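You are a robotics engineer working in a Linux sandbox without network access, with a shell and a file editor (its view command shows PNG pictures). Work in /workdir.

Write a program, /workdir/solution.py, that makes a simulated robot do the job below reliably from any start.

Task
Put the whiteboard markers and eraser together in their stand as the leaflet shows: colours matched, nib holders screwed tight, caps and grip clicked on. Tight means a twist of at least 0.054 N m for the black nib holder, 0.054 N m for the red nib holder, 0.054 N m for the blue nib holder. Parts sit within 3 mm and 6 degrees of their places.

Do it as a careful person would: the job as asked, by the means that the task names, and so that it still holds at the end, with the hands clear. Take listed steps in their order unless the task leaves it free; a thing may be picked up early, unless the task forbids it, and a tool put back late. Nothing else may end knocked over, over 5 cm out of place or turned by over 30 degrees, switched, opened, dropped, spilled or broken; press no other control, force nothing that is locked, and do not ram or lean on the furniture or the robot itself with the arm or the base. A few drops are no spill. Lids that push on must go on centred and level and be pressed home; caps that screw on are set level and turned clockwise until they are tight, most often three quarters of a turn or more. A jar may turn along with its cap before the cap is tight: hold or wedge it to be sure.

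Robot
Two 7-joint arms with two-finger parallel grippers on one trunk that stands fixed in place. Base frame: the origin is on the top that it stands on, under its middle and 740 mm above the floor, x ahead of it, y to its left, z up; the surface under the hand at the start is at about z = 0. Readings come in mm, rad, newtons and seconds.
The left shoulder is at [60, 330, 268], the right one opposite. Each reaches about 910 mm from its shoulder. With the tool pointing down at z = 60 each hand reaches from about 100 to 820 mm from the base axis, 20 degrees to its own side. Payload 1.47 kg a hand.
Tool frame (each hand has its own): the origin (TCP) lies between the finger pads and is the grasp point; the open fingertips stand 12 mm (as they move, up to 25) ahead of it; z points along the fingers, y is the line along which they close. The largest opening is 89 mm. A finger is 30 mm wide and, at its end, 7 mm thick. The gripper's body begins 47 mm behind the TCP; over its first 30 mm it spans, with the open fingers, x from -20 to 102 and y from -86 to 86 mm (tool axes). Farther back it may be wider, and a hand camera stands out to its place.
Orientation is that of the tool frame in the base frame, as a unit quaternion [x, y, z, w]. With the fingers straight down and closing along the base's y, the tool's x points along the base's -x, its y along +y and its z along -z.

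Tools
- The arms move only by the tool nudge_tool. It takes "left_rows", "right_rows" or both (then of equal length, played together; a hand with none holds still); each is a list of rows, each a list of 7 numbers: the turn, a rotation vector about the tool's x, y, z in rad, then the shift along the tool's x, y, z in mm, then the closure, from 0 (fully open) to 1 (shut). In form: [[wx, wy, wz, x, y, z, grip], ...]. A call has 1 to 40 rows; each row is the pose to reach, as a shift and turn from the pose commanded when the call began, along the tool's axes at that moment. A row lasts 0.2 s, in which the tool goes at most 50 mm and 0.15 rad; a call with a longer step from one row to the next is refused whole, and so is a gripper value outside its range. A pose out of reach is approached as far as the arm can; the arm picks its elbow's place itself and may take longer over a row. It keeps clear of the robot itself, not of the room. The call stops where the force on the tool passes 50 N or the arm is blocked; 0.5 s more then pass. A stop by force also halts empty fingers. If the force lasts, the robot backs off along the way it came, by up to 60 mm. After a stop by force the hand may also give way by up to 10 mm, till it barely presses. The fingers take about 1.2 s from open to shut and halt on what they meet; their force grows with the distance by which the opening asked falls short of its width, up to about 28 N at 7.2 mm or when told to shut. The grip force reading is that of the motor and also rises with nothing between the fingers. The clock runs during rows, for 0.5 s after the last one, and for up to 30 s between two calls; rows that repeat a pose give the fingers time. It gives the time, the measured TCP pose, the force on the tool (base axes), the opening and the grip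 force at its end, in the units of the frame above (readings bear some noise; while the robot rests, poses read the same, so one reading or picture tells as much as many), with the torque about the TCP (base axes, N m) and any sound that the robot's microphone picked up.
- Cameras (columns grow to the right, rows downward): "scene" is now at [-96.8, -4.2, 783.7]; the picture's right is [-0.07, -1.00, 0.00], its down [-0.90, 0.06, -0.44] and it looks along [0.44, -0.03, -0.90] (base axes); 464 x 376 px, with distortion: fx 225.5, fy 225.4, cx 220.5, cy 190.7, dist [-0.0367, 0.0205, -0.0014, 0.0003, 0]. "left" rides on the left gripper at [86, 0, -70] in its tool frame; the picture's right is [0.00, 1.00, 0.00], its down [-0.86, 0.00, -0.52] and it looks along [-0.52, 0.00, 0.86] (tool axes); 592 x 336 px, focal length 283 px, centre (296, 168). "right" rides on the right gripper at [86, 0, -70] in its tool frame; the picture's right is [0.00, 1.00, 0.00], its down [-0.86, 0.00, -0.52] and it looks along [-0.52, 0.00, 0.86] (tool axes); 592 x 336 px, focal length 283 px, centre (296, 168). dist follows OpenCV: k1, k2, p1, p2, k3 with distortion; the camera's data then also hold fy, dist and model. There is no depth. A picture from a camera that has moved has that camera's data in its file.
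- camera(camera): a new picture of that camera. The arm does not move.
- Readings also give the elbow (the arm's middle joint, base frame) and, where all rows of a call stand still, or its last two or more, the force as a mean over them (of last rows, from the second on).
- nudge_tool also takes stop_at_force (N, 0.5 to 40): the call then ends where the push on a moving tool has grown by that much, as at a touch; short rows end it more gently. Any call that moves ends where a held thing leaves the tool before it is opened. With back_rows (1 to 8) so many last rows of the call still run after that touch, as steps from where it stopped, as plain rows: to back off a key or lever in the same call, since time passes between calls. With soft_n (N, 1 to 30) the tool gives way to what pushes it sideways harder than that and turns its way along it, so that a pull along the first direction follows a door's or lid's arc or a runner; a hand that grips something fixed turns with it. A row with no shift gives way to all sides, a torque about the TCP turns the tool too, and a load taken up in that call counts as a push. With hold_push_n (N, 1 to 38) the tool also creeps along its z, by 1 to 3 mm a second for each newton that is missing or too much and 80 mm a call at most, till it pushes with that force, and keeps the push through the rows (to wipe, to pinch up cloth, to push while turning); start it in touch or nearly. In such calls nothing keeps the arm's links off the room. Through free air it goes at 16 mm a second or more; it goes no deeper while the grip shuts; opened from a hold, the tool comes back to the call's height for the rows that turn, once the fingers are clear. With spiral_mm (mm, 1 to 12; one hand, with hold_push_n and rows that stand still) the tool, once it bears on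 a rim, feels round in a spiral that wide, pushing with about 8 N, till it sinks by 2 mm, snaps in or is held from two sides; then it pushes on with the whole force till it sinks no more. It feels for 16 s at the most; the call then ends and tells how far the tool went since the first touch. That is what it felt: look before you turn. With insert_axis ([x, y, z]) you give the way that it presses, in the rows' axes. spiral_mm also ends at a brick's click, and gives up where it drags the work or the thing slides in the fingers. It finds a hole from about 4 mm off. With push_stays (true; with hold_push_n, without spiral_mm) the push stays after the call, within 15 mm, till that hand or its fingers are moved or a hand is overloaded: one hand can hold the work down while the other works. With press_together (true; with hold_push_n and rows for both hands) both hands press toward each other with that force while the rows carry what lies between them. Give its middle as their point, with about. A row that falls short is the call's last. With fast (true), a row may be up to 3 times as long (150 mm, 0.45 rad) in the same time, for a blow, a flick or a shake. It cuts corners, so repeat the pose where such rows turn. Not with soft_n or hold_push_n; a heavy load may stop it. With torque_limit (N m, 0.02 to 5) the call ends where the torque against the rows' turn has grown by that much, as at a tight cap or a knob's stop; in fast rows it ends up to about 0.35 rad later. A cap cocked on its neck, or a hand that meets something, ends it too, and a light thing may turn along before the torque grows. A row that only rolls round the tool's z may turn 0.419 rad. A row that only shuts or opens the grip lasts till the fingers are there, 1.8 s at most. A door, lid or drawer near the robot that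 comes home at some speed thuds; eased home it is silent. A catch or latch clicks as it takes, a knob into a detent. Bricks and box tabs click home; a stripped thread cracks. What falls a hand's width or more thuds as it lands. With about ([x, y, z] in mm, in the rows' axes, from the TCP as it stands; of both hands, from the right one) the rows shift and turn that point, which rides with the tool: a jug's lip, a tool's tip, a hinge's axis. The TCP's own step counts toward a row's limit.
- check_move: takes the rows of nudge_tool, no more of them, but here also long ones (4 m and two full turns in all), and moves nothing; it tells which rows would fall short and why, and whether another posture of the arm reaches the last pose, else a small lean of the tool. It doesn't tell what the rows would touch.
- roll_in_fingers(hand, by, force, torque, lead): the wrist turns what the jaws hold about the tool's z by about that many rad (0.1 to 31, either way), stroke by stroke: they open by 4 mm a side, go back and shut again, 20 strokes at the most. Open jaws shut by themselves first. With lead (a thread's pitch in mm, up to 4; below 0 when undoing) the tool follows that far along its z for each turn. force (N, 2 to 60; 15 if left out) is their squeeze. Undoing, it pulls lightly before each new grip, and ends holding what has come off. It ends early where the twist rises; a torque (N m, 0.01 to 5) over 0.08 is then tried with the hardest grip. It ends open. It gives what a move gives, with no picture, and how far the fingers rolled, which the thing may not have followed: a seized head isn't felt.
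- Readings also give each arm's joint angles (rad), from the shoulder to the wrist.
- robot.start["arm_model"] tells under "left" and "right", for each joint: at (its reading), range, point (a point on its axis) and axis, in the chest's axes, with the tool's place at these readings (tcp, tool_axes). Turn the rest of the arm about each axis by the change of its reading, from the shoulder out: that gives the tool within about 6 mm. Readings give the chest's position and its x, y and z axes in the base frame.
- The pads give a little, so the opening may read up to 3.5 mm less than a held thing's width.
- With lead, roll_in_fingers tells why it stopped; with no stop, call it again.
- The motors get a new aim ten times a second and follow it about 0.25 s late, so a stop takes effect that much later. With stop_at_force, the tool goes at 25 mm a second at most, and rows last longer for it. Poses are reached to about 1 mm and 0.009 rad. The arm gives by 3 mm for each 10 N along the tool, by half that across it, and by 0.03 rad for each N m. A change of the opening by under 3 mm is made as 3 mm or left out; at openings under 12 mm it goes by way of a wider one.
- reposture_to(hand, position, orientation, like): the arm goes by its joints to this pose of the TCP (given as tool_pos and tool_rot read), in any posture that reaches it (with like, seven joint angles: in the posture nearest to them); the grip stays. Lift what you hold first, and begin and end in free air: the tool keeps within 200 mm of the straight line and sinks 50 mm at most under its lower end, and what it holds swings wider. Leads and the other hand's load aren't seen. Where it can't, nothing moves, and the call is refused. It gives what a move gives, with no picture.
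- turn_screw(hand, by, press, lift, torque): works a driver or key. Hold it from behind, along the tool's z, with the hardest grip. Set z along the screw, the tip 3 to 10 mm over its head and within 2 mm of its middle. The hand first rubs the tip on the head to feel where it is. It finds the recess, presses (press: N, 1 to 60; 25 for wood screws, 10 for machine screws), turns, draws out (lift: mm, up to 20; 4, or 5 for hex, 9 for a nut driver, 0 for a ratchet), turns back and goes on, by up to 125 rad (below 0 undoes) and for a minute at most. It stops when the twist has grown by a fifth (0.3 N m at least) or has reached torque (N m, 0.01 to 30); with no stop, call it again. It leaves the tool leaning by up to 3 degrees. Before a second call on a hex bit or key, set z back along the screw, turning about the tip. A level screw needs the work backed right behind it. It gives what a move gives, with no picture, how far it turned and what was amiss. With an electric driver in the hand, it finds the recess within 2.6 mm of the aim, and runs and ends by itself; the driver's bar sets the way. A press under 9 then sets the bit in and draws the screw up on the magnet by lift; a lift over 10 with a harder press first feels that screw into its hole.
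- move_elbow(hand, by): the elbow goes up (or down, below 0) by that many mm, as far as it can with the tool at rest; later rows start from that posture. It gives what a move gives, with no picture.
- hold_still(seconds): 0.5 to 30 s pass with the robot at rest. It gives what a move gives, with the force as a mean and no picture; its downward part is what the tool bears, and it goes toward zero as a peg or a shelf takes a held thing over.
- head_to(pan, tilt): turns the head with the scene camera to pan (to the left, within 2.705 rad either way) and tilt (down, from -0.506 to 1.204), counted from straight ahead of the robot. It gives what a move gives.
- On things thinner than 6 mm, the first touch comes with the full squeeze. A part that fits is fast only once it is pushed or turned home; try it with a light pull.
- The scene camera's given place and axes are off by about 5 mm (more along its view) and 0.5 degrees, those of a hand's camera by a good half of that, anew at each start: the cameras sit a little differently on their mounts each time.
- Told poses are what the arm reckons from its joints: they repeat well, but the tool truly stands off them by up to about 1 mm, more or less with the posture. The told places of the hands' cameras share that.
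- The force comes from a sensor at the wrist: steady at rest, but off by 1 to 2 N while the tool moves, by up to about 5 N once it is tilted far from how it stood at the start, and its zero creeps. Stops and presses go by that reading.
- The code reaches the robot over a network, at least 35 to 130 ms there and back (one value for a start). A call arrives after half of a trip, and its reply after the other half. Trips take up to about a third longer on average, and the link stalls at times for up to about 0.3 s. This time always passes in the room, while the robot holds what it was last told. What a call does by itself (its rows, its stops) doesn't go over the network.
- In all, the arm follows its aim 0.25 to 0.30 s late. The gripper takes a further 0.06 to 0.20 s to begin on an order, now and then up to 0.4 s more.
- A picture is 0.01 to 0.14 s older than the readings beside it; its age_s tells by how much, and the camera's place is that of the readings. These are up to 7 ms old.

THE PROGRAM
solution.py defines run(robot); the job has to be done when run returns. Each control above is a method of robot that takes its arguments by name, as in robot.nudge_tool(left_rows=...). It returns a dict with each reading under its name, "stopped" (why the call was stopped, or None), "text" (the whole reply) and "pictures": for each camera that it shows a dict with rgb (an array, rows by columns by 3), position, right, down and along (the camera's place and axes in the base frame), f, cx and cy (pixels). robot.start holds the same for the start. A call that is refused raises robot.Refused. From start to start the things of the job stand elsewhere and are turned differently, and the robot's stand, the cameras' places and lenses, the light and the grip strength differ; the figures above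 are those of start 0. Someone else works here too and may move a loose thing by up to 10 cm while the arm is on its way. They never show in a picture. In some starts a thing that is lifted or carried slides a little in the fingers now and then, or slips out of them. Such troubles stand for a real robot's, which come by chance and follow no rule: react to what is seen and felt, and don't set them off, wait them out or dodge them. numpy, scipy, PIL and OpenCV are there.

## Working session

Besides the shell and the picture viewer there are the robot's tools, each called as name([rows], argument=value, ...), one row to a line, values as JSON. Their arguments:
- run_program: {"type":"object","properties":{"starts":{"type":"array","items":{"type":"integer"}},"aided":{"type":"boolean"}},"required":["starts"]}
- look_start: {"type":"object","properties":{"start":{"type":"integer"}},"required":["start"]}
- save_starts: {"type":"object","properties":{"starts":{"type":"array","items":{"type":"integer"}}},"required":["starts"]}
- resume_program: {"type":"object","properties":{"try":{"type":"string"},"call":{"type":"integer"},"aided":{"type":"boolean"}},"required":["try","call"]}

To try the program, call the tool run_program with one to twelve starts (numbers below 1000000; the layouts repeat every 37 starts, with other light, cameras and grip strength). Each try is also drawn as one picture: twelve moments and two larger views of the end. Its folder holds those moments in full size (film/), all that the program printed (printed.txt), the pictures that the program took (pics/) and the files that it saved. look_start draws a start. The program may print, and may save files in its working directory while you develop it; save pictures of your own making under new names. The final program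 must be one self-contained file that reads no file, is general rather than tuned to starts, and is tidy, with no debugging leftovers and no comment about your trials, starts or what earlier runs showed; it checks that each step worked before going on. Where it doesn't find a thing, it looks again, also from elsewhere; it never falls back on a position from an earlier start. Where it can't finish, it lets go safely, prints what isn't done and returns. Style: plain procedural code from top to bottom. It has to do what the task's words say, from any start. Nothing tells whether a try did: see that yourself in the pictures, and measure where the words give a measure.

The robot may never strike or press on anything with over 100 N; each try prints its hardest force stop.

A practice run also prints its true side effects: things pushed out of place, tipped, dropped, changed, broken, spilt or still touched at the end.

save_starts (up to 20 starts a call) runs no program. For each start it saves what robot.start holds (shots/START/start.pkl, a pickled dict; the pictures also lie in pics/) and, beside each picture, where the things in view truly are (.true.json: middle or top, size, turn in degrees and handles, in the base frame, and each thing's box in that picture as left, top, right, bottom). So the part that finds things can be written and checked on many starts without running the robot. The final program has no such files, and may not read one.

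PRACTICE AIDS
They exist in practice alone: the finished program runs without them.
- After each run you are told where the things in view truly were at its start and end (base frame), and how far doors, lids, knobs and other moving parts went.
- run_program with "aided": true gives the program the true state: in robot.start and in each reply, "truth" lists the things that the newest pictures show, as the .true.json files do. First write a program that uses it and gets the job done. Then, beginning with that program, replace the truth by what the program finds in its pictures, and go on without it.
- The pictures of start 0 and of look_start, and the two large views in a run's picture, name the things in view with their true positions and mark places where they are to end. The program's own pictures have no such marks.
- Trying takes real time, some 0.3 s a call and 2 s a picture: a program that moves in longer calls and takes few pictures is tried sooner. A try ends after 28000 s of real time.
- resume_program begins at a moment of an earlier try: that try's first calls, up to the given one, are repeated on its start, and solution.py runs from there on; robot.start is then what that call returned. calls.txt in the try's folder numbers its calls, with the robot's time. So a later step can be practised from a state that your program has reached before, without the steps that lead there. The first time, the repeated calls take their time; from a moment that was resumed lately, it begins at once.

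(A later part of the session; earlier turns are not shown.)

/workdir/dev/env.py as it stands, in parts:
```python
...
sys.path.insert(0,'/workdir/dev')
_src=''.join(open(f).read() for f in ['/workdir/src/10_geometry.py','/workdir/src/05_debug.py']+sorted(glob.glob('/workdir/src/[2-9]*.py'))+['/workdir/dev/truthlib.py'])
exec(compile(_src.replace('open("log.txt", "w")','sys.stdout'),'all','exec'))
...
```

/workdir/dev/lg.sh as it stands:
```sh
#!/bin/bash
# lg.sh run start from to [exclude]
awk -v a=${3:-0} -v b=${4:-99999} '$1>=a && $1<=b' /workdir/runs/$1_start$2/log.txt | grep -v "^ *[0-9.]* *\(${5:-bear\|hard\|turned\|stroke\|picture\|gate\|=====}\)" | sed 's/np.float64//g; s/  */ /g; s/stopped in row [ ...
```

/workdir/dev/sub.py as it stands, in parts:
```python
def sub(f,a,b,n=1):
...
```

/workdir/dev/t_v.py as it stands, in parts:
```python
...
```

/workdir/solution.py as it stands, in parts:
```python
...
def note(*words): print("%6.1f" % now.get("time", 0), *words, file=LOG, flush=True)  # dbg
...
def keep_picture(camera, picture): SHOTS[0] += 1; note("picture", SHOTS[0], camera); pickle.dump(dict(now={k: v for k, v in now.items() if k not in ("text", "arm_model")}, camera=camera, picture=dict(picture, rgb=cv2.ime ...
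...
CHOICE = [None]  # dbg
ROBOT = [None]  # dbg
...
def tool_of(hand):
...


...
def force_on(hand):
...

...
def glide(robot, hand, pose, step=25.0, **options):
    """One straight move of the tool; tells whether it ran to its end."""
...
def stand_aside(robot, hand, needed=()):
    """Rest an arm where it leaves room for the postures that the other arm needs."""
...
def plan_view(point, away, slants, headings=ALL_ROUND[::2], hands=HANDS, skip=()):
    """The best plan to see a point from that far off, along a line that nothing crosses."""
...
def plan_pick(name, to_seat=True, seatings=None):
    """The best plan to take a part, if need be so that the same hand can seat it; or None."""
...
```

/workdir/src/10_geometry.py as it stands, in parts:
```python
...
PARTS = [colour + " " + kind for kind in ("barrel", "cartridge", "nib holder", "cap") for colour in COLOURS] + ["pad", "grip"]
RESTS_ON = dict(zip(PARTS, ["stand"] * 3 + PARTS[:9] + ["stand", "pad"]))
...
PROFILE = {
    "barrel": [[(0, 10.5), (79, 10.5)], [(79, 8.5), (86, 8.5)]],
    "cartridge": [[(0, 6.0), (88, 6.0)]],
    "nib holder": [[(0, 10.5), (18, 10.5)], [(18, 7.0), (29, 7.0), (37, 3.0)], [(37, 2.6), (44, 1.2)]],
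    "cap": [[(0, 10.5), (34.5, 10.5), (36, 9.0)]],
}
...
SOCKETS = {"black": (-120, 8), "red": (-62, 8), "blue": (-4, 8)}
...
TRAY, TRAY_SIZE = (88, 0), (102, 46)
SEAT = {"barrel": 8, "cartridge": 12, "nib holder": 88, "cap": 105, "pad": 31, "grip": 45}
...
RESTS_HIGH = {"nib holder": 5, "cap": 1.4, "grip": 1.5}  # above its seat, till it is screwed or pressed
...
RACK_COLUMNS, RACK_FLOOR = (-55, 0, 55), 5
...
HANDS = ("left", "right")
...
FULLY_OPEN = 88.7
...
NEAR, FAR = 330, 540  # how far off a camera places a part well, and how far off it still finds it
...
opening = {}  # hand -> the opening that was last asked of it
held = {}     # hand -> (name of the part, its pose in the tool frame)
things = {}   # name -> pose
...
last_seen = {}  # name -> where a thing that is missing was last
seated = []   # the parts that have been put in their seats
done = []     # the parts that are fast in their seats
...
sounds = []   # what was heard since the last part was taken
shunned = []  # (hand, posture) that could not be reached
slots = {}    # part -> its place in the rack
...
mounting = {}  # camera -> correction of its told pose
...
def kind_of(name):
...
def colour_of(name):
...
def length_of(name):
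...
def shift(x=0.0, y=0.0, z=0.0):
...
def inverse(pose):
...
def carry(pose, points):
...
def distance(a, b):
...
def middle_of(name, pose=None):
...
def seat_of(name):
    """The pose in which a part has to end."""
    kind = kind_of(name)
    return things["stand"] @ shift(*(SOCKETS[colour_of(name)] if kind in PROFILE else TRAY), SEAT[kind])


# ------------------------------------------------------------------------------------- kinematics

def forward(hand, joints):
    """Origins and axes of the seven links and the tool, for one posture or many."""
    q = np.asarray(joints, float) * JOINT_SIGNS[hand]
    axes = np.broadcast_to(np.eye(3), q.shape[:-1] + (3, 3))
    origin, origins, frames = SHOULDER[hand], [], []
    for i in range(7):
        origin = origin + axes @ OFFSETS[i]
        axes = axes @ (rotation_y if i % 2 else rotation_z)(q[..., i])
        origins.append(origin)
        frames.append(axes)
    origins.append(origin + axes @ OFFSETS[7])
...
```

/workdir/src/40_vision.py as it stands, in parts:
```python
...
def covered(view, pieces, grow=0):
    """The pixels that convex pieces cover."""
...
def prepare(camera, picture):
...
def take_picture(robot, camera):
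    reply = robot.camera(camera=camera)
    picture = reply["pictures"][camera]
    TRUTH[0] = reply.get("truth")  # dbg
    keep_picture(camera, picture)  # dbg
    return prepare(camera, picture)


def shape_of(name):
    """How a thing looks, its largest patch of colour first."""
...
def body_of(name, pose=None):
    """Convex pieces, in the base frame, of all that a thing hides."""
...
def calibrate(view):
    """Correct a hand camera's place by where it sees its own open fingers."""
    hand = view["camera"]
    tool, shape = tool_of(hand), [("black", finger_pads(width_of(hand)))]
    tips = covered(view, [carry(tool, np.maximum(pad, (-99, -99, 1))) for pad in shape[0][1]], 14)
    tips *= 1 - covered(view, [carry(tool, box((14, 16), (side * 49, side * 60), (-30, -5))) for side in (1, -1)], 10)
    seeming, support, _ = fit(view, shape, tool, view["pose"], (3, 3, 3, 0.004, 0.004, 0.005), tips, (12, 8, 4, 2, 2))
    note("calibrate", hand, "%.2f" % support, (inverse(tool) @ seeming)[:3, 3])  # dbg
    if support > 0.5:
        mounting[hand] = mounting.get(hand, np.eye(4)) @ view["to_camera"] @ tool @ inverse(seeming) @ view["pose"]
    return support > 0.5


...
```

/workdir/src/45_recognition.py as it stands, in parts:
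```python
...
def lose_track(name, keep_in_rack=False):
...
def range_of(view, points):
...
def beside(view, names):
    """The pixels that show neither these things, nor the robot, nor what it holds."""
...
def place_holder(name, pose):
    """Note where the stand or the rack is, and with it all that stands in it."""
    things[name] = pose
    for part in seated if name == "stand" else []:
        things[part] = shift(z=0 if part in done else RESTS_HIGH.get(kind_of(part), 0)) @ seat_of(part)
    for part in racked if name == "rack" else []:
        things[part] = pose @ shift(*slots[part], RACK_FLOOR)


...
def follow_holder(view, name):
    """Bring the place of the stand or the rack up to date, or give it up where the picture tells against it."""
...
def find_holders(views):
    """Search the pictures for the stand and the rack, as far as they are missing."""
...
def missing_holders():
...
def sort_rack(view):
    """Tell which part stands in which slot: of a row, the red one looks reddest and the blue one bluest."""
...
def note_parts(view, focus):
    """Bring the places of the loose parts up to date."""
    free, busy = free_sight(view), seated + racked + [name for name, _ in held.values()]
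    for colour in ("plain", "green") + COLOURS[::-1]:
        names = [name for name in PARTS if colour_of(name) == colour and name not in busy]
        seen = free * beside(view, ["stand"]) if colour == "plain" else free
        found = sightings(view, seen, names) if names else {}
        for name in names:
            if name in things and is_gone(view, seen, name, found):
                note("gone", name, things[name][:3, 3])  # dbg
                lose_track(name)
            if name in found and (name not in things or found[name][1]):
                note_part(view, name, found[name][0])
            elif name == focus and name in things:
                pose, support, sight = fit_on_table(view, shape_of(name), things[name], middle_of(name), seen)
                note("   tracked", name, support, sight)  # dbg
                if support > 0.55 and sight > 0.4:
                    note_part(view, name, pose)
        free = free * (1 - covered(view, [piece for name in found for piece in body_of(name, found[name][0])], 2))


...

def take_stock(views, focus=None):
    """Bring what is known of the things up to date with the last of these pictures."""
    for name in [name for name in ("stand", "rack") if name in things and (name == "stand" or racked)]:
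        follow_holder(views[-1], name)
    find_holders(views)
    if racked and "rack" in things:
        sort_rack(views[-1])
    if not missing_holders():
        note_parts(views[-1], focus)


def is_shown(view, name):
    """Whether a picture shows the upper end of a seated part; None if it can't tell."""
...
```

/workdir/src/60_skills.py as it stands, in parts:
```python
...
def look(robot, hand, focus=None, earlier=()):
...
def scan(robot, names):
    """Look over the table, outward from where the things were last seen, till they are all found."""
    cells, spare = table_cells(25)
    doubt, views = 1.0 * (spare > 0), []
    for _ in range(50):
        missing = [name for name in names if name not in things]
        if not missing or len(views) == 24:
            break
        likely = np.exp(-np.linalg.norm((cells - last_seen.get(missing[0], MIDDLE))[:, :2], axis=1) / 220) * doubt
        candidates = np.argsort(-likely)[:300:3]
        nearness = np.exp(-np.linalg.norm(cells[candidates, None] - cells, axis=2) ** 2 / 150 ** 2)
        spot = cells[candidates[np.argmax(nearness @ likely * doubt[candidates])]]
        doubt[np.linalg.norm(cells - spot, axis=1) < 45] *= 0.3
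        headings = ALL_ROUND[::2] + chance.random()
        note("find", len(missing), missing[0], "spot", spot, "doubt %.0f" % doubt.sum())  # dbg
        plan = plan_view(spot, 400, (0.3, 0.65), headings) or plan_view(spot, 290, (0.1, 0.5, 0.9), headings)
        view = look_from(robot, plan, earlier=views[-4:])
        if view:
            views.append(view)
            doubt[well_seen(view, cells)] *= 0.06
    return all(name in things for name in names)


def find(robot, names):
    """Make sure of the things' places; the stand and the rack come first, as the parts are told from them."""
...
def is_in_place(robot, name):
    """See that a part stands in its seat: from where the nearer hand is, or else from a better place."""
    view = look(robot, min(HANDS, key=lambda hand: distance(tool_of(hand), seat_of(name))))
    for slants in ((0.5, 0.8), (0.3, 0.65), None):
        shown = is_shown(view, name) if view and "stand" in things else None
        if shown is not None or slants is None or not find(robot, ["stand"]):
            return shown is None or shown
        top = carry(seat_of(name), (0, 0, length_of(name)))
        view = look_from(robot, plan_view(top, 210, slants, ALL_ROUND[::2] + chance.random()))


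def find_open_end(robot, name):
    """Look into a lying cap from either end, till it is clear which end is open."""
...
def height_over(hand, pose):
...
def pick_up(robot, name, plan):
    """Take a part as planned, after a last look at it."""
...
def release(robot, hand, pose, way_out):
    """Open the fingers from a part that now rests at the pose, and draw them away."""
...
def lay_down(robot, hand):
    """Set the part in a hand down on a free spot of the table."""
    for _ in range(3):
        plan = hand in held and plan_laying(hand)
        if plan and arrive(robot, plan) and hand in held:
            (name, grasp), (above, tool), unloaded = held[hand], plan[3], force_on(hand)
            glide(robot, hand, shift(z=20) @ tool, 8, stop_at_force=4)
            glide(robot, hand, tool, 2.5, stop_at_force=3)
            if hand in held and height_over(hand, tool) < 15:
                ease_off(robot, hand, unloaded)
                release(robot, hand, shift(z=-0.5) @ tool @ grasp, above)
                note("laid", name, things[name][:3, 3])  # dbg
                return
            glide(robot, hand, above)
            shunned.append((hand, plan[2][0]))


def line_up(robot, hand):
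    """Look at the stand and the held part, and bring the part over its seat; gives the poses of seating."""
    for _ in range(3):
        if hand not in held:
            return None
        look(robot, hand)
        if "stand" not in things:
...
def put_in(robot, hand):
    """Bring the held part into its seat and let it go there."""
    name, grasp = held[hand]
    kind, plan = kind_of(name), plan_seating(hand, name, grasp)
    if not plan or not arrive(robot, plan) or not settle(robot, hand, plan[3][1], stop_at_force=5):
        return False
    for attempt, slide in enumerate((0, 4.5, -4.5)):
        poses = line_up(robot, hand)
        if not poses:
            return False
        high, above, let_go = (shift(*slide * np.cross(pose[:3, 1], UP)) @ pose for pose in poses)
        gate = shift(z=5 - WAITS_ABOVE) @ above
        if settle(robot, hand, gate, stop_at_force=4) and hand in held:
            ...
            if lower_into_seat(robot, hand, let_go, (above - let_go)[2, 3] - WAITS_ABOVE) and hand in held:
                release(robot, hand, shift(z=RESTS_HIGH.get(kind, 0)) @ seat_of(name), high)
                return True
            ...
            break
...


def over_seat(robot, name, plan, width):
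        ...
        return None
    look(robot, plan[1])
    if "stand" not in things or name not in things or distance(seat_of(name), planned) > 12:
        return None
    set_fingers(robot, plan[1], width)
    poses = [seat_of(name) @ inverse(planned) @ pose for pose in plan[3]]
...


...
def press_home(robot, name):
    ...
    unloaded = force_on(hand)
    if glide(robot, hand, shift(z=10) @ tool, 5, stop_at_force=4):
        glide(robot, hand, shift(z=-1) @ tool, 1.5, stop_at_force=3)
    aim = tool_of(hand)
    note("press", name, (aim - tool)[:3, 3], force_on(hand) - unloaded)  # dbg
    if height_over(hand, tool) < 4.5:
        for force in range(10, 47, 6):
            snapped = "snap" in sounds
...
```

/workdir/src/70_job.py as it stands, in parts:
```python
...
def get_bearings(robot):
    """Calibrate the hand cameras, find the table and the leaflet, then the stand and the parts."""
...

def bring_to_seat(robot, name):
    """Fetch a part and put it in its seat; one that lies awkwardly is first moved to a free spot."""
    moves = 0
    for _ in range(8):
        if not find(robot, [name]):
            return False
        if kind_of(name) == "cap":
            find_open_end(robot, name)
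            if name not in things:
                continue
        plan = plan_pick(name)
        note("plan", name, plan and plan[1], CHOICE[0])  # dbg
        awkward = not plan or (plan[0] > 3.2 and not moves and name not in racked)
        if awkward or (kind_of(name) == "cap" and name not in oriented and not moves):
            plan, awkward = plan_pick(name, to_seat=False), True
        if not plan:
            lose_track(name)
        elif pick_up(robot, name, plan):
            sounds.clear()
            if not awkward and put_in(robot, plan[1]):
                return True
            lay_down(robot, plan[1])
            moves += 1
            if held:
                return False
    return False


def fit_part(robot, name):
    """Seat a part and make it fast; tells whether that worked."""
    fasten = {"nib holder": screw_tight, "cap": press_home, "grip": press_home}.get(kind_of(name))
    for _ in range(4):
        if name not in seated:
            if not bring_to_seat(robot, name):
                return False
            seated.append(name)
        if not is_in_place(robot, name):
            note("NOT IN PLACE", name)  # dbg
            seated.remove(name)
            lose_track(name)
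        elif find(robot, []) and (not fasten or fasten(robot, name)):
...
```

```bash
cd /workdir && cat dev/sub.py && python3 - <<'EOF'
exec(open('/workdir/dev/sub.py').read())
# calibration retry
sub('40_vision.py','''    keep_picture(camera, picture)  # dbg
    return prepare(camera, picture)
''','''    keep_picture(camera, picture)  # dbg
    if camera not in mounting and opening.get(camera) == FULLY_OPEN:
        calibrate(prepare(camera, picture))
    return prepare(camera, picture)
''')
sub('40_vision.py','''        mounting[hand] = mounting.get(hand, np.eye(4)) @ view["to_camera"] @ tool @ inverse(seeming) @ view["pose"]
    return support > 0.5
''','''        mounting[hand] = view["to_camera"] @ tool @ inverse(seeming) @ view["pose"]
''')
# is_shown for any pose, homes of missing parts
src=open('/workdir/src/45_recognition.py').read()
old=src[src.index('def take_stock('):]
sub('45_recognition.py',old,'''def is_shown(view, name, pose):
    """Whether a picture shows the upper end of a part that stands at the pose; None if it can't tell."""
    kind, middle = kind_of(name), middle_of(name, pose)
    low = length_of(name) - (3 if kind == "cartridge" else 18)
    ends = [np.maximum(piece, (-99, -99, low)) * (0.8, 0.8, 1) for piece in body_of(name, np.eye(4)) if piece[:, 2].max() > low]
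    patch = covered(view, [carry(pose, piece) for piece in ends])
    others = [other for other in seated + racked if other in things and other != name]
    in_front = [other for other in others if range_of(view, middle_of(other)) < range_of(view, middle)
                and np.linalg.norm((middle_of(other) - middle)[:2]) > 20]
    alike = [other for other in others if colour_of(other) == colour_of(name) and kind != "cartridge"]
    seen = patch * beside(view, in_front + alike)
    if seen.sum() < max(0.4 * patch.sum(), 30) or range_of(view, middle) > NEAR or patch[1:-1, 1:-1].sum() < patch.sum():
        return None
    colour = view["maps"]["plain"] * (1 - view["maps"]["dark"]) if kind == "cartridge" else view["maps"][colour_of(name)]
    share = (seen * colour).sum() / seen.sum()
    note("   shown", name, "%.2f" % share)  # dbg
    return None if 0.35 < share < 0.65 else bool(share > 0.5)


def note_returns(view):
    """A part that went missing over its slot or its seat may have dropped in there."""
    for name in [name for name in PARTS if name in last_seen and name not in [*things, *racked, *in_hands()]]:
        homes = [(racked, slot_of(name))] if name in slots and "rack" in things else []
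        if RESTS_ON[name] in done + ["stand"] and name != "pad":
            homes.append((seated, waiting_pose_of(name)))
        for company, pose in homes:
            if np.linalg.norm((last_seen[name] - pose[:3, 3])[:2]) < 40 and name not in things and is_shown(view, name, pose):
                note("returned", name, pose[:3, 3])  # dbg
                company.append(name)
                things[name] = pose


def take_stock(views, focus=None):
    """Bring what is known of the things up to date with the last of these pictures."""
    for name in [name for name in ("stand", "rack") if name in things and (name == "stand" or racked)]:
        follow_holder(views[-1], name)
    find_holders(views)
    if racked and "rack" in things:
        sort_rack(views[-1])
    if not missing_holders():
        note_returns(views[-1])
        note_parts(views[-1], focus)
''')
sub('45_recognition.py','''        things[part] = shift(z=0 if part in done else RESTS_HIGH.get(kind_of(part), 0)) @ seat_of(part)
    for part in racked if name == "rack" else []:
        things[part] = pose @ shift(*slots[part], RACK_FLOOR)
''','''        things[part] = seat_of(part) if part in done else waiting_pose_of(part)
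    for part in racked if name == "rack" else []:
        things[part] = slot_of(part)
''')
sub('45_recognition.py','seated + racked + [name for name, _ in held.values()]','seated + racked + in_hands()')
sub('10_geometry.py','''    return things["stand"] @ shift(*(SOCKETS[colour_of(name)] if kind in PROFILE else TRAY), SEAT[kind])
''','''    return things["stand"] @ shift(*(SOCKETS[colour_of(name)] if kind in PROFILE else TRAY), SEAT[kind])


def waiting_pose_of(name):
    """The pose of a part that is seated, but not yet screwed or pressed."""
    return shift(z=RESTS_HIGH.get(kind_of(name), 0)) @ seat_of(name)


def slot_of(name):
    return things["rack"] @ shift(*slots[name], RACK_FLOOR)


def in_hands():
    return [name for name, _ in held.values()]
''')
sub('60_skills.py','release(robot, hand, shift(z=RESTS_HIGH.get(kind, 0)) @ seat_of(name), high)','release(robot, hand, waiting_pose_of(name), high)')
sub('60_skills.py','''        plan = plan_view(spot, 400, (0.3, 0.65), headings) or plan_view(spot, 290, (0.1, 0.5, 0.9), headings)
''','''        away = 270 if missing[0] in last_seen and len(views) < 2 else 400
        plan = plan_view(spot, away, (0.3, 0.65), headings) or plan_view(spot, 290, (0.1, 0.5, 0.9), headings)
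''')
sub('60_skills.py','''        shown = is_shown(view, name) if view and "stand" in things else None
        if shown is not None or slants is None or not find(robot, ["stand"]):
            return shown is None or shown
''','''        shown = is_shown(view, name, things[name]) if view and "stand" in things else None
        if shown is not None or slants is None or not find(robot, []):
            return shown is not False
''')
sub('60_skills.py','for slants in ((0.5, 0.8), (0.3, 0.65), None):','for slants in ((0.65, 0.9), (0.5, 0.8), None):')
sub('60_skills.py','''    look(robot, plan[1])
    if "stand" not in things or name not in things or distance(seat_of(name), planned) > 12:
        return None
''','''    view = look(robot, plan[1])
    if "stand" not in things or distance(seat_of(name), planned) > 12 or is_shown(view, name, things[name]) is False:
        return None
''')
# last resort when laying down
sub('60_skills.py','''            glide(robot, hand, above)
            shunned.append((hand, plan[2][0]))
''','''            glide(robot, hand, above)
            shunned.append((hand, plan[2][0]))
    if hand in held:
        (name, grasp), above = held[hand], tool_of(hand)
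        note("LAST RESORT", name, above[:3, 3])  # dbg
        glide(robot, hand, shift(z=-above[2, 3]) @ above, 8, stop_at_force=3)
        if hand in held:
            release(robot, hand, tool_of(hand) @ grasp, above)
        lose_track(name)
''')
sub('60_skills.py','''    """Set the part in a hand down on a free spot of the table."""''','''    """Set the part in a hand down on a free spot of the table; failing that, on whatever is below it."""''')
sub('60_skills.py','''    if glide(robot, hand, shift(z=10) @ tool, 5, stop_at_force=4):
        glide(robot, hand, shift(z=-1) @ tool, 1.5, stop_at_force=3)
    aim = tool_of(hand)
    note("press", name, (aim - tool)[:3, 3], force_on(hand) - unloaded)  # dbg
    if height_over(hand, tool) < 4.5:
''','''    if glide(robot, hand, shift(z=10) @ tool, 5, stop_at_force=4):
        glide(robot, hand, shift(z=-4) @ tool, 1.5, stop_at_force=3)
    aim = tool_of(hand)
    note("press", name, (aim - tool)[:3, 3], force_on(hand) - unloaded)  # dbg
    if -2.5 < height_over(hand, tool) < 5:
''')
src=open('/workdir/src/70_job.py').read()
old=src[src.index('def bring_to_seat('):]
sub('70_job.py',old,'''def bring_to_seat(robot, name):
    """Fetch a part and put it in its seat; one that lies awkwardly is first moved to a free spot."""
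    moves = 0
    for _ in range(8):
        if not find(robot, [name]) or name in seated:
            break
        if kind_of(name) == "cap":
            find_open_end(robot, name)
            if name not in things:
                continue
        plan = plan_pick(name)
        note("plan", name, plan and plan[1], CHOICE[0])  # dbg
        awkward = not plan or (plan[0] > 3.2 and not moves and name not in racked)
        if awkward or (kind_of(name) == "cap" and name not in oriented and not moves):
            plan, awkward = plan_pick(name, to_seat=False), True
        if not plan:
            lose_track(name)
        elif pick_up(robot, name, plan):
            sounds.clear()
            if not awkward and put_in(robot, plan[1]):
                seated.append(name)
                break
            lay_down(robot, plan[1])
            moves += 1
    return name in seated


def fit_part(robot, name):
    """Seat a part and make it fast; tells whether that worked."""
    fasten = {"nib holder": screw_tight, "cap": press_home, "grip": press_home}.get(kind_of(name))
    for _ in range(4):
        if not (name in seated or bring_to_seat(robot, name)) or not find(robot, []):
            return False
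        if fasten and fasten(robot, name):
            return True
        if not is_in_place(robot, name):
            note("NOT IN PLACE", name)  # dbg
            seated.remove(name)
            lose_track(name)
        elif not fasten:
            return True
    return False


def run(robot):
    ROBOT[0] = robot  # dbg
    get_bearings(robot)
    for _, step_parts in itertools.groupby(PARTS, kind_of):
        for name in 2 * list(step_parts):
            if name not in done: note("=====", name)  # dbg
            if name not in done and RESTS_ON[name] in done + ["stand"] and fit_part(robot, name):
                done.append(name)
                things[name] = seat_of(name)
    for hand in HANDS:
        stand_aside(robot, hand)
    left_over = [name for name in PARTS if name not in done]
    print("Not done: " + ", ".join(left_over) if left_over else "The markers and the eraser are together in their stand.")
''')
EOF
dev/build.sh; python3 -m pyflakes solution.py 2>/dev/null | head
```

```text
def sub(f,a,b,n=1):
    s=open('/workdir/src/'+f).read();assert a in s,(f,a);open('/workdir/src/'+f,'w').write(s.replace(a,b,n))
1911 solution.py
```

run_program(starts=[1,3,8,13,16,17], aided=true)

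```text
start 1: the program crashed; ended at 14 s after 8 calls; force stops 0; side effects: none; picture: runs/026_start1/film.png
truly, at the start (base frame, mm): marker stand middle [186.0, -234.0, 18.0], turned 97.0 degrees; black marker barrel middle [183.0, -515.0, 48.0], turned 89.0 degrees; black ink cartridge middle [128.0, -459.0, 49.0], turned 89.0 degrees; red marker barrel middle [184.0, -460.0, 48.0], turned 89.0 degrees; red ink cartridge middle [126.0, -569.0, 49.0], turned 89.0 degrees; blue marker barrel middle [182.0, -570.0, 48.0], turned 89.0 degrees; blue ink cartridge middle [127.0, -514.0, 49.0], turned 89.0 degrees; felt pad middle [376.0, -12.0, 9.0], turned -101.0 degrees; black nib holder middle [158.0, -39.0, 9.0], turned -176.0 degrees; black marker cap middle [93.0, 80.0, 11.0], turned -17.0 degrees; red nib holder middle [79.0, -38.0, 9.0], turned 167.0 degrees; red marker cap middle [-35.0, -108.0, 11.0], turned -61.0 degrees; blue nib holder middle [350.0, 114.0, 9.0], turned -47.0 degrees; blue marker cap middle [11.0, -234.0, 11.0], turned 88.0 degrees; eraser grip middle [190.0, 88.0, 10.0], turned -58.0 degrees; refill rack middle [155.0, -515.0, 15.0], turned 89.0 degrees
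truly, at the end (base frame, mm): marker stand middle [186.0, -234.0, 18.0], turned 97.0 degrees; black marker barrel middle [183.0, -515.0, 48.0], turned 89.0 degrees; black ink cartridge middle [128.0, -459.0, 49.0], turned 89.0 degrees; red ink cartridge middle [126.0, -569.0, 49.0], turned 89.0 degrees; blue marker barrel middle [182.0, -570.0, 48.0], turned 89.0 degrees; blue ink cartridge middle [127.0, -514.0, 49.0], turned 89.0 degrees; felt pad middle [376.0, -12.0, 9.0], turned -101.0 degrees; black nib holder middle [158.0, -39.0, 9.0], turned -176.0 degrees; black marker cap middle [93.0, 80.0, 11.0], turned -17.0 degrees; red nib holder middle [79.0, -38.0, 9.0], turned 167.0 degrees; red marker cap middle [-35.0, -108.0, 11.0], turned -61.0 degrees; blue marker cap middle [11.0, -234.0, 11.0], turned 88.0 degrees; eraser grip middle [190.0, 88.0, 10.0], turned -58.0 degrees; leaflet middle [-129.0, -356.0, 133.0], turned 90.0 degrees; refill rack middle [155.0, -515.0, 15.0], turned 89.0 degrees
Traceback (most recent call last):
  File "solution.py", line 1891, in run
    get_bearings(robot)
    ~~~~~~~~~~~~^^^^^^^
  File "solution.py", line 1842, in get_bearings
    find(robot, PARTS)
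    ~~~~^^^^^^^^^^^^^^
  File "solution.py", line 1527, in find
    return scan(robot, missing_holders()) and scan(robot, names)
           ~~~~^^^^^^^^^^^^^^^^^^^^^^^^^^
  File "solution.py", line 1518, in scan
    view = look_from(robot, plan, earlier=views[-4:])
  File "solution.py", line 1498, in look_from
    return look(robot, plan[1], focus, earlier) if arrive(robot, plan) else None
           ~~~~^^^^^^^^^^^^^^^^^^^^^^^^^^^^^^^^
  File "solution.py", line 1489, in look
    take_stock([*earlier, view], focus)
    ~~~~~~~~~~^^^^^^^^^^^^^^^^^^^^^^^^^
  File "solution.py", line 1295, in take_stock
    find_holders(views)
    ~~~~~~~~~~~~^^^^^^^
  File "solution.py", line 1090, in find_holders
    matches = [match_holder(view, name, rough) for view in masked if score > 0.35]
               ~~~~~~~~~~~~^^^^^^^^^^^^^^^^^^^
  File "solution.py", line 1056, in match_holder
    pose, support, sight = fit(view, shape_of(name), pose, pose, (10, 10, 0, 0, 0, 0.1), seen, (12, 8, 5, 3, 2, 2))
                           ~~~^^^^^^^^^^^^^^^^^^^^^^^^^^^^^^^^^^^^^^^^^^^^^^^^^^^^^^^^^^^^^^^^^^^^^^^^^^^^^^^^^^^^^
  File "solution.py", line 891, in fit
    edges, sight = edges_of(view, seen, shape, moved, span)
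                   ~~~~~~~~^^^^^^^^^^^^^^^^^^^^^^^^^^^^^^^^
  File "solution.py", line 869, in edges_of
    sight, member, rgb = sample(seen, lines), sample(view["maps"][colour], lines), sample(view["rgb"], lines)
                         ~~~~~~^^^^^^^^^^^^^
  File "solution.py", line 712, in sample
    return cv2.remap(image, pixels[..., 0], pixels[..., 1], cv2.INTER_LINEAR)
           ~~~~~~~~~^^^^^^^^^^^^^^^^^^^^^^^^^^^^^^^^^^^^^^^^^^^^^^^^^^^^^^^^^
cv2.error: OpenCV(4.12.0) /io/opencv/modules/imgproc/src/imgwarp.cpp:1703: error: (-215:Assertion failed) !_map1.empty() in function 'remap'

start 3: the program ran to its end; ended at 1261 s after 846 calls; force stops 0; side effects: none; picture: runs/026_start3/film.png
truly, at the start (base frame, mm): marker stand middle [247.0, 171.0, 18.0], turned -17.0 degrees; black marker barrel middle [225.0, 400.0, 48.0], turned -76.0 degrees; black ink cartridge middle [293.0, 360.0, 49.0], turned -76.0 degrees; red marker barrel middle [238.0, 347.0, 48.0], turned -76.0 degrees; red ink cartridge middle [267.0, 467.0, 49.0], turned -76.0 degrees; blue marker barrel middle [212.0, 454.0, 48.0], turned -76.0 degrees; blue ink cartridge middle [280.0, 413.0, 49.0], turned -76.0 degrees; felt pad middle [321.0, -64.0, 9.0], turned -31.0 degrees; black nib holder middle [397.0, -274.0, 9.0], turned 85.0 degrees; black marker cap middle [152.0, 57.0, 11.0], turned 30.0 degrees; red nib holder middle [37.0, -100.0, 9.0], turned 127.0 degrees; red marker cap middle [383.0, -155.0, 11.0], turned -43.0 degrees; blue nib holder middle [266.0, 49.0, 9.0], turned -51.0 degrees; blue marker cap middle [428.0, -28.0, 11.0], turned 16.0 degrees; eraser grip middle [282.0, -224.0, 10.0], turned 138.0 degrees; leaflet middle [589.0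, 151.0, 133.0], turned -90.0 degrees
truly, at the end (base frame, mm): marker stand middle [247.0, 171.0, 18.0], turned -17.0 degrees; black marker barrel middle [134.0, 213.0, 51.0], turned 137.0 degrees; red marker barrel middle [190.0, 196.0, 51.0], turned 144.0 degrees; blue marker barrel middle [245.0, 179.0, 51.0], turned 59.0 degrees; felt pad middle [331.0, 145.0, 40.0], turned 163.0 degrees; black marker cap middle [134.0, 213.0, 123.0], turned -42.0 degrees; red marker cap middle [190.0, 196.0, 123.0], turned -27.0 degrees; blue nib holder middle [245.0, 179.0, 110.0], turned 180.0 degrees; blue marker cap middle [245.0, 179.0, 123.0], turned -46.0 degrees; eraser grip middle [331.0, 145.0, 55.0], turned 163.0 degrees
The markers and the eraser are together in their stand.

start 8: the program crashed; ended at 818 s after 466 calls; force stops 0; side effects: none; picture: runs/026_start8/film.png
truly, at the start (base frame, mm): marker stand middle [458.0, -174.0, 18.0], turned -172.0 degrees; black marker barrel middle [182.0, 310.0, 48.0], turned -65.0 degrees; black ink cartridge middle [257.0, 284.0, 49.0], turned -65.0 degrees; red marker barrel middle [206.0, 261.0, 48.0], turned -65.0 degrees; red ink cartridge middle [210.0, 384.0, 49.0], turned -65.0 degrees; blue marker barrel middle [159.0, 360.0, 48.0], turned -65.0 degrees; blue ink cartridge middle [233.0, 334.0, 49.0], turned -65.0 degrees; felt pad middle [376.0, 86.0, 9.0], turned 21.0 degrees; black nib holder middle [165.0, -281.0, 9.0], turned 75.0 degrees; black marker cap middle [80.0, -177.0, 11.0], turned 26.0 degrees; red nib holder middle [211.0, 47.0, 9.0], turned -176.0 degrees; red marker cap middle [199.0, -18.0, 11.0], turned 114.0 degrees; blue nib holder middle [2.0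, -85.0, 9.0], turned 142.0 degrees; blue marker cap middle [131.0, 168.0, 11.0], turned -109.0 degrees; eraser grip middle [304.0, -303.0, 10.0], turned -11.0 degrees; leaflet middle [582.0, 139.0, 133.0], turned -89.0 degrees
truly, at the end (base frame, mm): marker stand middle [458.0, -174.0, 18.0], turned -172.0 degrees; black marker barrel middle [578.0, -165.0, 51.0], turned -130.0 degrees; black ink cartridge middle [578.0, -165.0, 56.0], turned -104.0 degrees; red marker barrel middle [521.0, -173.0, 51.0], turned -128.0 degrees; red ink cartridge middle [521.0, -174.0, 56.0], turned -163.0 degrees; blue marker barrel middle [159.0, 360.0, 48.0], turned -65.0 degrees; blue ink cartridge middle [233.0, 334.0, 49.0], turned -65.0 degrees; felt pad middle [376.0, 86.0, 9.0], turned 21.0 degrees; black nib holder middle [165.0, -281.0, 9.0], turned 75.0 degrees; black marker cap middle [80.0, -177.0, 11.0], turned 26.0 degrees; red nib holder middle [211.0, 47.0, 9.0], turned -176.0 degrees; red marker cap middle [199.0, -18.0, 11.0], turned 114.0 degrees; blue nib holder middle [2.0, -85.0, 9.0], turned 142.0 degrees; blue marker cap middle [131.0, 168.0, 11.0], turned -109.0 degrees; eraser grip middle [304.0, -303.0, 10.0], turned -11.0 degrees
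Traceback (most recent call last):
  File "solution.py", line 1895, in run
    if name not in done and RESTS_ON[name] in done + ["stand"] and fit_part(robot, name):
                                                                   ~~~~~~~~^^^^^^^^^^^^^
  File "solution.py", line 1876, in fit_part
    if not (name in seated or bring_to_seat(robot, name)) or not find(robot, []):
                              ~~~~~~~~~~~~~^^^^^^^^^^^^^
  File "solution.py", line 1862, in bring_to_seat
    elif pick_up(robot, name, plan):
         ~~~~~~~^^^^^^^^^^^^^^^^^^^
  File "solution.py", line 1587, in pick_up
    look(robot, hand, name)
    ~~~~^^^^^^^^^^^^^^^^^^^
  File "solution.py", line 1489, in look
    take_stock([*earlier, view], focus)
    ~~~~~~~~~~^^^^^^^^^^^^^^^^^^^^^^^^^
  File "solution.py", line 1294, in take_stock
    follow_holder(views[-1], name)
    ~~~~~~~~~~~~~^^^^^^^^^^^^^^^^^
  File "solution.py", line 1071, in follow_holder
    pose, support, agreement, sight = match_holder(view, name, believed)
                                      ~~~~~~~~~~~~^^^^^^^^^^^^^^^^^^^^^^
  File "solution.py", line 1056, in match_holder
    pose, support, sight = fit(view, shape_of(name), pose, pose, (10, 10, 0, 0, 0, 0.1), seen, (12, 8, 5, 3, 2, 2))
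                           ~~~^^^^^^^^^^^^^^^^^^^^^^^^^^^^^^^^^^^^^^^^^^^^^^^^^^^^^^^^^^^^^^^^^^^^^^^^^^^^^^^^^^^^^
  File "solution.py", line 891, in fit
    edges, sight = edges_of(view, seen, shape, moved, span)
                   ~~~~~~~~^^^^^^^^^^^^^^^^^^^^^^^^^^^^^^^^
  File "solution.py", line 869, in edges_of
    sight, member, rgb = sample(seen, lines), sample(view["maps"][colour], lines), sample(view["rgb"], lines)
                         ~~~~~~^^^^^^^^^^^^^
  File "solution.py", line 712, in sample
    return cv2.remap(image, pixels[..., 0], pixels[..., 1], cv2.INTER_LINEAR)
           ~~~~~~~~~^^^^^^^^^^^^^^^^^^^^^^^^^^^^^^^^^^^^^^^^^^^^^^^^^^^^^^^^^
cv2.error: OpenCV(4.12.0) /io/opencv/modules/imgproc/src/imgwarp.cpp:1703: error: (-215:Assertion failed) !_map1.empty() in function 'remap'

start 13: the program ran to its end; ended at 3325 s after 2190 calls; force stops 0; side effects: none; picture: runs/026_start13/film.png
truly, at the start (base frame, mm): marker stand middle [329.0, -253.0, 18.0], turned 101.0 degrees; black marker barrel middle [154.0, -68.0, 48.0], turned -82.0 degrees; black ink cartridge middle [217.0, -114.0, 49.0], turned -82.0 degrees; red marker barrel middle [161.0, -122.0, 48.0], turned -82.0 degrees; red ink cartridge middle [202.0, -5.0, 49.0], turned -82.0 degrees; blue marker barrel middle [146.0, -13.0, 48.0], turned -82.0 degrees; blue ink cartridge middle [209.0, -60.0, 49.0], turned -82.0 degrees; felt pad middle [431.0, -549.0, 9.0], turned -4.0 degrees; black nib holder middle [209.0, -497.0, 9.0], turned -159.0 degrees; black marker cap middle [463.0, -444.0, 11.0], turned -163.0 degrees; red nib holder middle [32.0, -569.0, 9.0], turned -48.0 degrees; red marker cap middle [142.0, -214.0, 11.0], turned 55.0 degrees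; blue nib holder middle [185.0, -322.0, 9.0], turned 164.0 degrees; blue marker cap middle [55.0, -439.0, 11.0], turned -36.0 degrees; eraser grip middle [306.0, -491.0, 10.0], turned 153.0 degrees; leaflet middle [529.0, -79.0, 133.0], turned -85.0 degrees
truly, at the end (base frame, mm): marker stand middle [331.0, -252.0, 18.0], turned 100.0 degrees; black marker barrel middle [344.0, -372.0, 51.0], turned 32.0 degrees; red marker barrel middle [334.0, -314.0, 51.0], turned 118.0 degrees; blue marker barrel middle [323.0, -258.0, 51.0], turned 84.0 degrees; felt pad middle [309.0, -133.0, 44.0], turned 99.0 degrees; black nib holder middle [344.0, -372.0, 110.0], turned 57.0 degrees; black marker cap middle [344.0, -372.0, 123.0], turned -82.0 degrees; red nib holder middle [334.0, -314.0, 110.0], turned -30.0 degrees; red marker cap middle [334.0, -314.0, 123.0], turned 161.0 degrees; blue nib holder middle [323.0, -258.0, 110.0], turned -48.0 degrees; blue marker cap middle [323.0, -258.0, 123.0], turned 78.0 degrees; eraser grip middle [322.0, -9.0, 10.0], turned 20.0 degrees
Not done: grip

start 16: the program ran to its end; ended at 1118 s after 767 calls; force stops 0; side effects: none; picture: runs/026_start16/film.png
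truly, at the start (base frame, mm): marker stand middle [192.0, -29.0, 18.0], turned 133.0 degrees; black marker barrel middle [385.0, 165.0, 48.0], turned -82.0 degrees; black ink cartridge middle [449.0, 119.0, 49.0], turned -82.0 degrees; red marker barrel middle [393.0, 111.0, 48.0], turned -82.0 degrees; red ink cartridge middle [433.0, 228.0, 49.0], turned -82.0 degrees; blue marker barrel middle [377.0, 220.0, 48.0], turned -82.0 degrees; blue ink cartridge middle [441.0, 174.0, 49.0], turned -82.0 degrees; felt pad middle [432.0, -143.0, 9.0], turned 69.0 degrees; black marker cap middle [382.0, -271.0, 11.0], turned 101.0 degrees; red nib holder middle [251.0, -411.0, 9.0], turned -70.0 degrees; red marker cap middle [449.0, -259.0, 11.0], turned 179.0 degrees; blue nib holder middle [302.0, -262.0, 9.0], turned 118.0 degrees; blue marker cap middle [293.0, -351.0, 11.0], turned -173.0 degrees; eraser grip middle [372.0, -477.0, 10.0], turned 42.0 degrees; leaflet middle [599.0, 55.0, 133.0], turned -88.0 degrees; refill rack middle [413.0, 170.0, 15.0], turned -82.0 degrees
truly, at the end (base frame, mm): marker stand middle [192.0, -28.0, 18.0], turned 133.0 degrees; black marker barrel middle [268.0, -121.0, 51.0], turned 50.0 degrees; red marker barrel middle [228.0, -79.0, 51.0], turned 92.0 degrees; blue marker barrel middle [188.0, -37.0, 51.0], turned 53.0 degrees; felt pad middle [131.0, 36.0, 40.0], turned 133.0 degrees; black marker cap middle [268.0, -121.0, 123.0], turned 114.0 degrees; red nib holder middle [228.0, -79.0, 110.0], turned -15.0 degrees; red marker cap middle [228.0, -79.0, 123.0], turned 149.0 degrees; blue nib holder middle [188.0, -37.0, 110.0], turned -134.0 degrees; blue marker cap middle [188.0, -37.0, 123.0], turned 25.0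 degrees; eraser grip middle [131.0, 36.0, 55.0], turned 133.0 degrees
The markers and the eraser are together in their stand.

start 17: the program crashed; ended at 59 s after 34 calls; force stops 0; side effects: refill black barrel is still touched; picture: runs/026_start17/film.png
truly, at the start (base frame, mm): marker stand middle [271.0, -41.0, 18.0], turned 80.0 degrees; black marker barrel middle [241.0, 268.0, 48.0], turned -73.0 degrees; black ink cartridge middle [311.0, 232.0, 49.0], turned -73.0 degrees; red marker barrel middle [257.0, 216.0, 48.0], turned -73.0 degrees; red ink cartridge middle [278.0, 337.0, 49.0], turned -73.0 degrees; blue marker barrel middle [225.0, 321.0, 48.0], turned -73.0 degrees; blue ink cartridge middle [295.0, 285.0, 49.0], turned -73.0 degrees; felt pad middle [408.0, 0.0, 9.0], turned -2.0 degrees; black nib holder middle [173.0, -287.0, 9.0], turned -48.0 degrees; black marker cap middle [347.0, -279.0, 11.0], turned 164.0 degrees; red nib holder middle [52.0, -194.0, 9.0], turned -89.0 degrees; red marker cap middle [106.0, -23.0, 11.0], turned -132.0 degrees; blue nib holder middle [167.0, -224.0, 9.0], turned -125.0 degrees; blue marker cap middle [319.0, -339.0, 11.0], turned 88.0 degrees; eraser grip middle [491.0, -218.0, 10.0], turned 46.0 degrees; leaflet middle [630.0, 89.0, 133.0], turned -79.0 degrees
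truly, at the end (base frame, mm): marker stand middle [271.0, -41.0, 18.0], turned 80.0 degrees; black marker barrel middle [243.0, -159.0, 98.0], turned -116.0 degrees; black ink cartridge middle [311.0, 232.0, 49.0], turned -73.0 degrees; red marker barrel middle [257.0, 215.0, 48.0], turned -73.0 degrees; red ink cartridge middle [278.0, 337.0, 49.0], turned -73.0 degrees; blue marker barrel middle [225.0, 320.0, 48.0], turned -73.0 degrees; blue ink cartridge middle [294.0, 284.0, 49.0], turned -73.0 degrees; felt pad middle [408.0, 0.0, 9.0], turned -2.0 degrees; black nib holder middle [173.0, -287.0, 9.0], turned -48.0 degrees; black marker cap middle [347.0, -279.0, 11.0], turned 164.0 degrees; red nib holder middle [52.0, -194.0, 9.0], turned -89.0 degrees; red marker cap middle [106.0, -23.0, 11.0], turned -132.0 degrees; blue nib holder middle [167.0, -224.0, 9.0], turned -125.0 degrees; blue marker cap middle [319.0, -339.0, 11.0], turned 88.0 degrees; eraser grip middle [491.0, -218.0, 10.0], turned 46.0 degrees
Traceback (most recent call last):
  File "solution.py", line 1895, in run
    if name not in done and RESTS_ON[name] in done + ["stand"] and fit_part(robot, name):
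                                                                   ~~~~~~~~^^^^^^^^^^^^^
  File "solution.py", line 1876, in fit_part
    if not (name in seated or bring_to_seat(robot, name)) or not find(robot, []):
                              ~~~~~~~~~~~~~^^^^^^^^^^^^^
  File "solution.py", line 1864, in bring_to_seat
    if not awkward and put_in(robot, plan[1]):
                       ~~~~~~^^^^^^^^^^^^^^^^
  File "solution.py", line 1708, in put_in
    poses = line_up(robot, hand)
  File "solution.py", line 1653, in line_up
    look(robot, hand)
    ~~~~^^^^^^^^^^^^^
  File "solution.py", line 1489, in look
    take_stock([*earlier, view], focus)
    ~~~~~~~~~~^^^^^^^^^^^^^^^^^^^^^^^^^
  File "solution.py", line 1294, in take_stock
    follow_holder(views[-1], name)
    ~~~~~~~~~~~~~^^^^^^^^^^^^^^^^^
  File "solution.py", line 1071, in follow_holder
    pose, support, agreement, sight = match_holder(view, name, believed)
                                      ~~~~~~~~~~~~^^^^^^^^^^^^^^^^^^^^^^
  File "solution.py", line 1056, in match_holder
    pose, support, sight = fit(view, shape_of(name), pose, pose, (10, 10, 0, 0, 0, 0.1), seen, (12, 8, 5, 3, 2, 2))
                           ~~~^^^^^^^^^^^^^^^^^^^^^^^^^^^^^^^^^^^^^^^^^^^^^^^^^^^^^^^^^^^^^^^^^^^^^^^^^^^^^^^^^^^^^
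  File "solution.py", line 891, in fit
    edges, sight = edges_of(view, seen, shape, moved, span)
                   ~~~~~~~~^^^^^^^^^^^^^^^^^^^^^^^^^^^^^^^^
  File "solution.py", line 869, in edges_of
    sight, member, rgb = sample(seen, lines), sample(view["maps"][colour], lines), sample(view["rgb"], lines)
                         ~~~~~~^^^^^^^^^^^^^
  File "solution.py", line 712, in sample
    return cv2.remap(image, pixels[..., 0], pixels[..., 1], cv2.INTER_LINEAR)
           ~~~~~~~~~^^^^^^^^^^^^^^^^^^^^^^^^^^^^^^^^^^^^^^^^^^^^^^^^^^^^^^^^^
cv2.error: OpenCV(4.12.0) /io/opencv/modules/imgproc/src/imgwarp.cpp:1703: error: (-215:Assertion failed) !_map1.empty() in function 'remap'
```

```bash
cd /workdir; X='bear\|hard\|turned\|stroke\|picture\|gate\|follow\|noted\|tap\|shown\|hold\|shade\|tracked'; W=140 dev/lg.sh 026 8 0 900 "$X"
```

```text
 0.0 calibrate left 0.96 [ 1.23 -2.14 -2.27]
 0.0 calibrate right 0.97 [ 1.57 0.24 -0.66]
 0.0 leaflet 0.85
 0.0 find 2 stand spot [325. 0. 10.] doubt 1772
 8.0 search stand 0.99 [ 460. -176.] [array([0.99, 1. , 1. ])]
 8.0 search rack 0.28 [ 476. -132.] []
 8.0 find 1 rack spot [ 425. -175. 10.] doubt 1498
   (+1)
 10.9 search rack 0.76 [212. 316.] [array([0.67, 0.87, 0.83])]
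 10.9 find 5 black nib holder spot [325. 0. 10.] doubt 1697
 14.9 find 1 grip spot [ 75. 100. 10.] doubt 1456
   (+1)
 33.4 ===== black barrel
 33.4 plan black barrel right (0.0, (0.63), (0.12))
 51.0 gripped black barrel right 20.8 [ 0.21 0.34 -0.8 ] [ 0. -0.3 0.2]
 63.4 down barrel True [-0.41 -0.41 25.9 ] [ 0. -0.6 0.6] 20.8
 73.8 down barrel True [-1.61 -0.41 -0.5 ] [ 0.7 -1.1 -0.7] 20.8
 77.0 ===== red barrel
 77.0 plan red barrel right (0.0, (0.22), (0.03))
 88.4 gripped red barrel right 20.8 [ 0.18 -0.29 0.9 ] [ 0. -0.1 0.5]
 99.2 down barrel True [ 0.46 -0.34 28.5 ] [ 0. -0.5 0.3] 20.8
 122.5 down barrel True [-1.64 -1.84 0. ] [ 0. -0.5 0.7] 20.8
 125.7 ===== blue barrel
 125.7 plan blue barrel right (0.75, (1.18), (0.05))
 150.3 find 1 blue barrel spot [175. 450. 10.] doubt 1679
 167.7 plan blue barrel right (0.75, (1.25), (0.14))
 192.0 find 1 blue barrel spot [175. 450. 10.] doubt 1679
 204.4 plan blue barrel right (0.75, (1.25), (0.13))
 228.7 find 1 blue barrel spot [150. 425. 10.] doubt 1679
 240.2 plan blue barrel right (0.75, (1.24), (0.13))
 265.9 find 1 blue barrel spot [150. 425. 10.] doubt 1679
 281.5 plan blue barrel right (0.75, (1.24), (0.13))
 306.6 find 1 blue barrel spot [175. 450. 10.] doubt 1679
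 321.7 plan blue barrel right (0.75, (1.24), (0.13))
 346.9 find 1 blue barrel spot [150. 425. 10.] doubt 1679
 362.4 plan blue barrel right (0.75, (1.26), (0.13))
 387.2 find 1 blue barrel spot [150. 425. 10.] doubt 1679
 400.4 plan blue barrel right (0.75, (1.25), (0.13))
 425.6 ===== blue barrel
 425.6 find 1 blue barrel spot [150. 425. 10.] doubt 1679
 437.9 plan blue barrel right (0.75, (1.25), (0.13))
 461.5 find 1 blue barrel spot [175. 450. 10.] doubt 1679
 473.9 plan blue barrel right (0.75, (1.24), (0.13))
 498.3 find 1 blue barrel spot [150. 425. 10.] doubt 1679
 509.6 plan blue barrel right (0.75, (1.27), (0.13))
 533.1 find 1 blue barrel spot [150. 425. 10.] doubt 1679
 543.9 plan blue barrel right (0.75, (1.25), (0.13))
 567.8 find 1 blue barrel spot [175. 450. 10.] doubt 1679
 579.5 plan blue barrel right (0.75, (1.24), (0.13))
 603.2 find 1 blue barrel spot [175. 450. 10.] doubt 1679
 618.0 plan blue barrel right (0.75, (1.25), (0.13))
 640.0 find 1 blue barrel spot [150. 425. 10.] doubt 1679
 651.0 plan blue barrel right (0.75, (1.26), (0.13))
 675.2 find 1 blue barrel spot [150. 450. 10.] doubt 1679
 687.9 plan blue barrel right (0.75, (1.25), (0.13))
 712.7 ===== black cartridge
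 712.7 plan black cartridge right (0.0, (0.31), (0.31))
 725.4 gripped black cartridge right 12.0 [ 0.71 -0.17 0.26] [0.3 0. 0.2]
 737.0 down cartridge True [ 0.32 0.22 70.06] [0.1 0.2 1.2] 12.0
 747.2 down cartridge False [-0.18 -1.78 -0.04] [0.4 0.3 0.1] 12.0
 751.2 ===== red cartridge
 751.2 plan red cartridge right (0.45, (0.45), (0.23))
 775.1 gripped red cartridge right 12.0 [-0.42 0.34 -0.18] [ 0.6 -0.2 1.3]
 787.1 down cartridge True [ 0.29 0.42 65.94] [0. 0.3 1. ] 12.0
 809.8 down cartridge False [ 0.99 -2.18 -0.06] [ 0.2 -0.1 0.5] 12.0
 813.8 ===== blue cartridge
 813.8 ===== blue cartridge
 813.8 ===== black nib holder
 813.8 plan black nib holder right (0.0, (0.84), (0.75))
```

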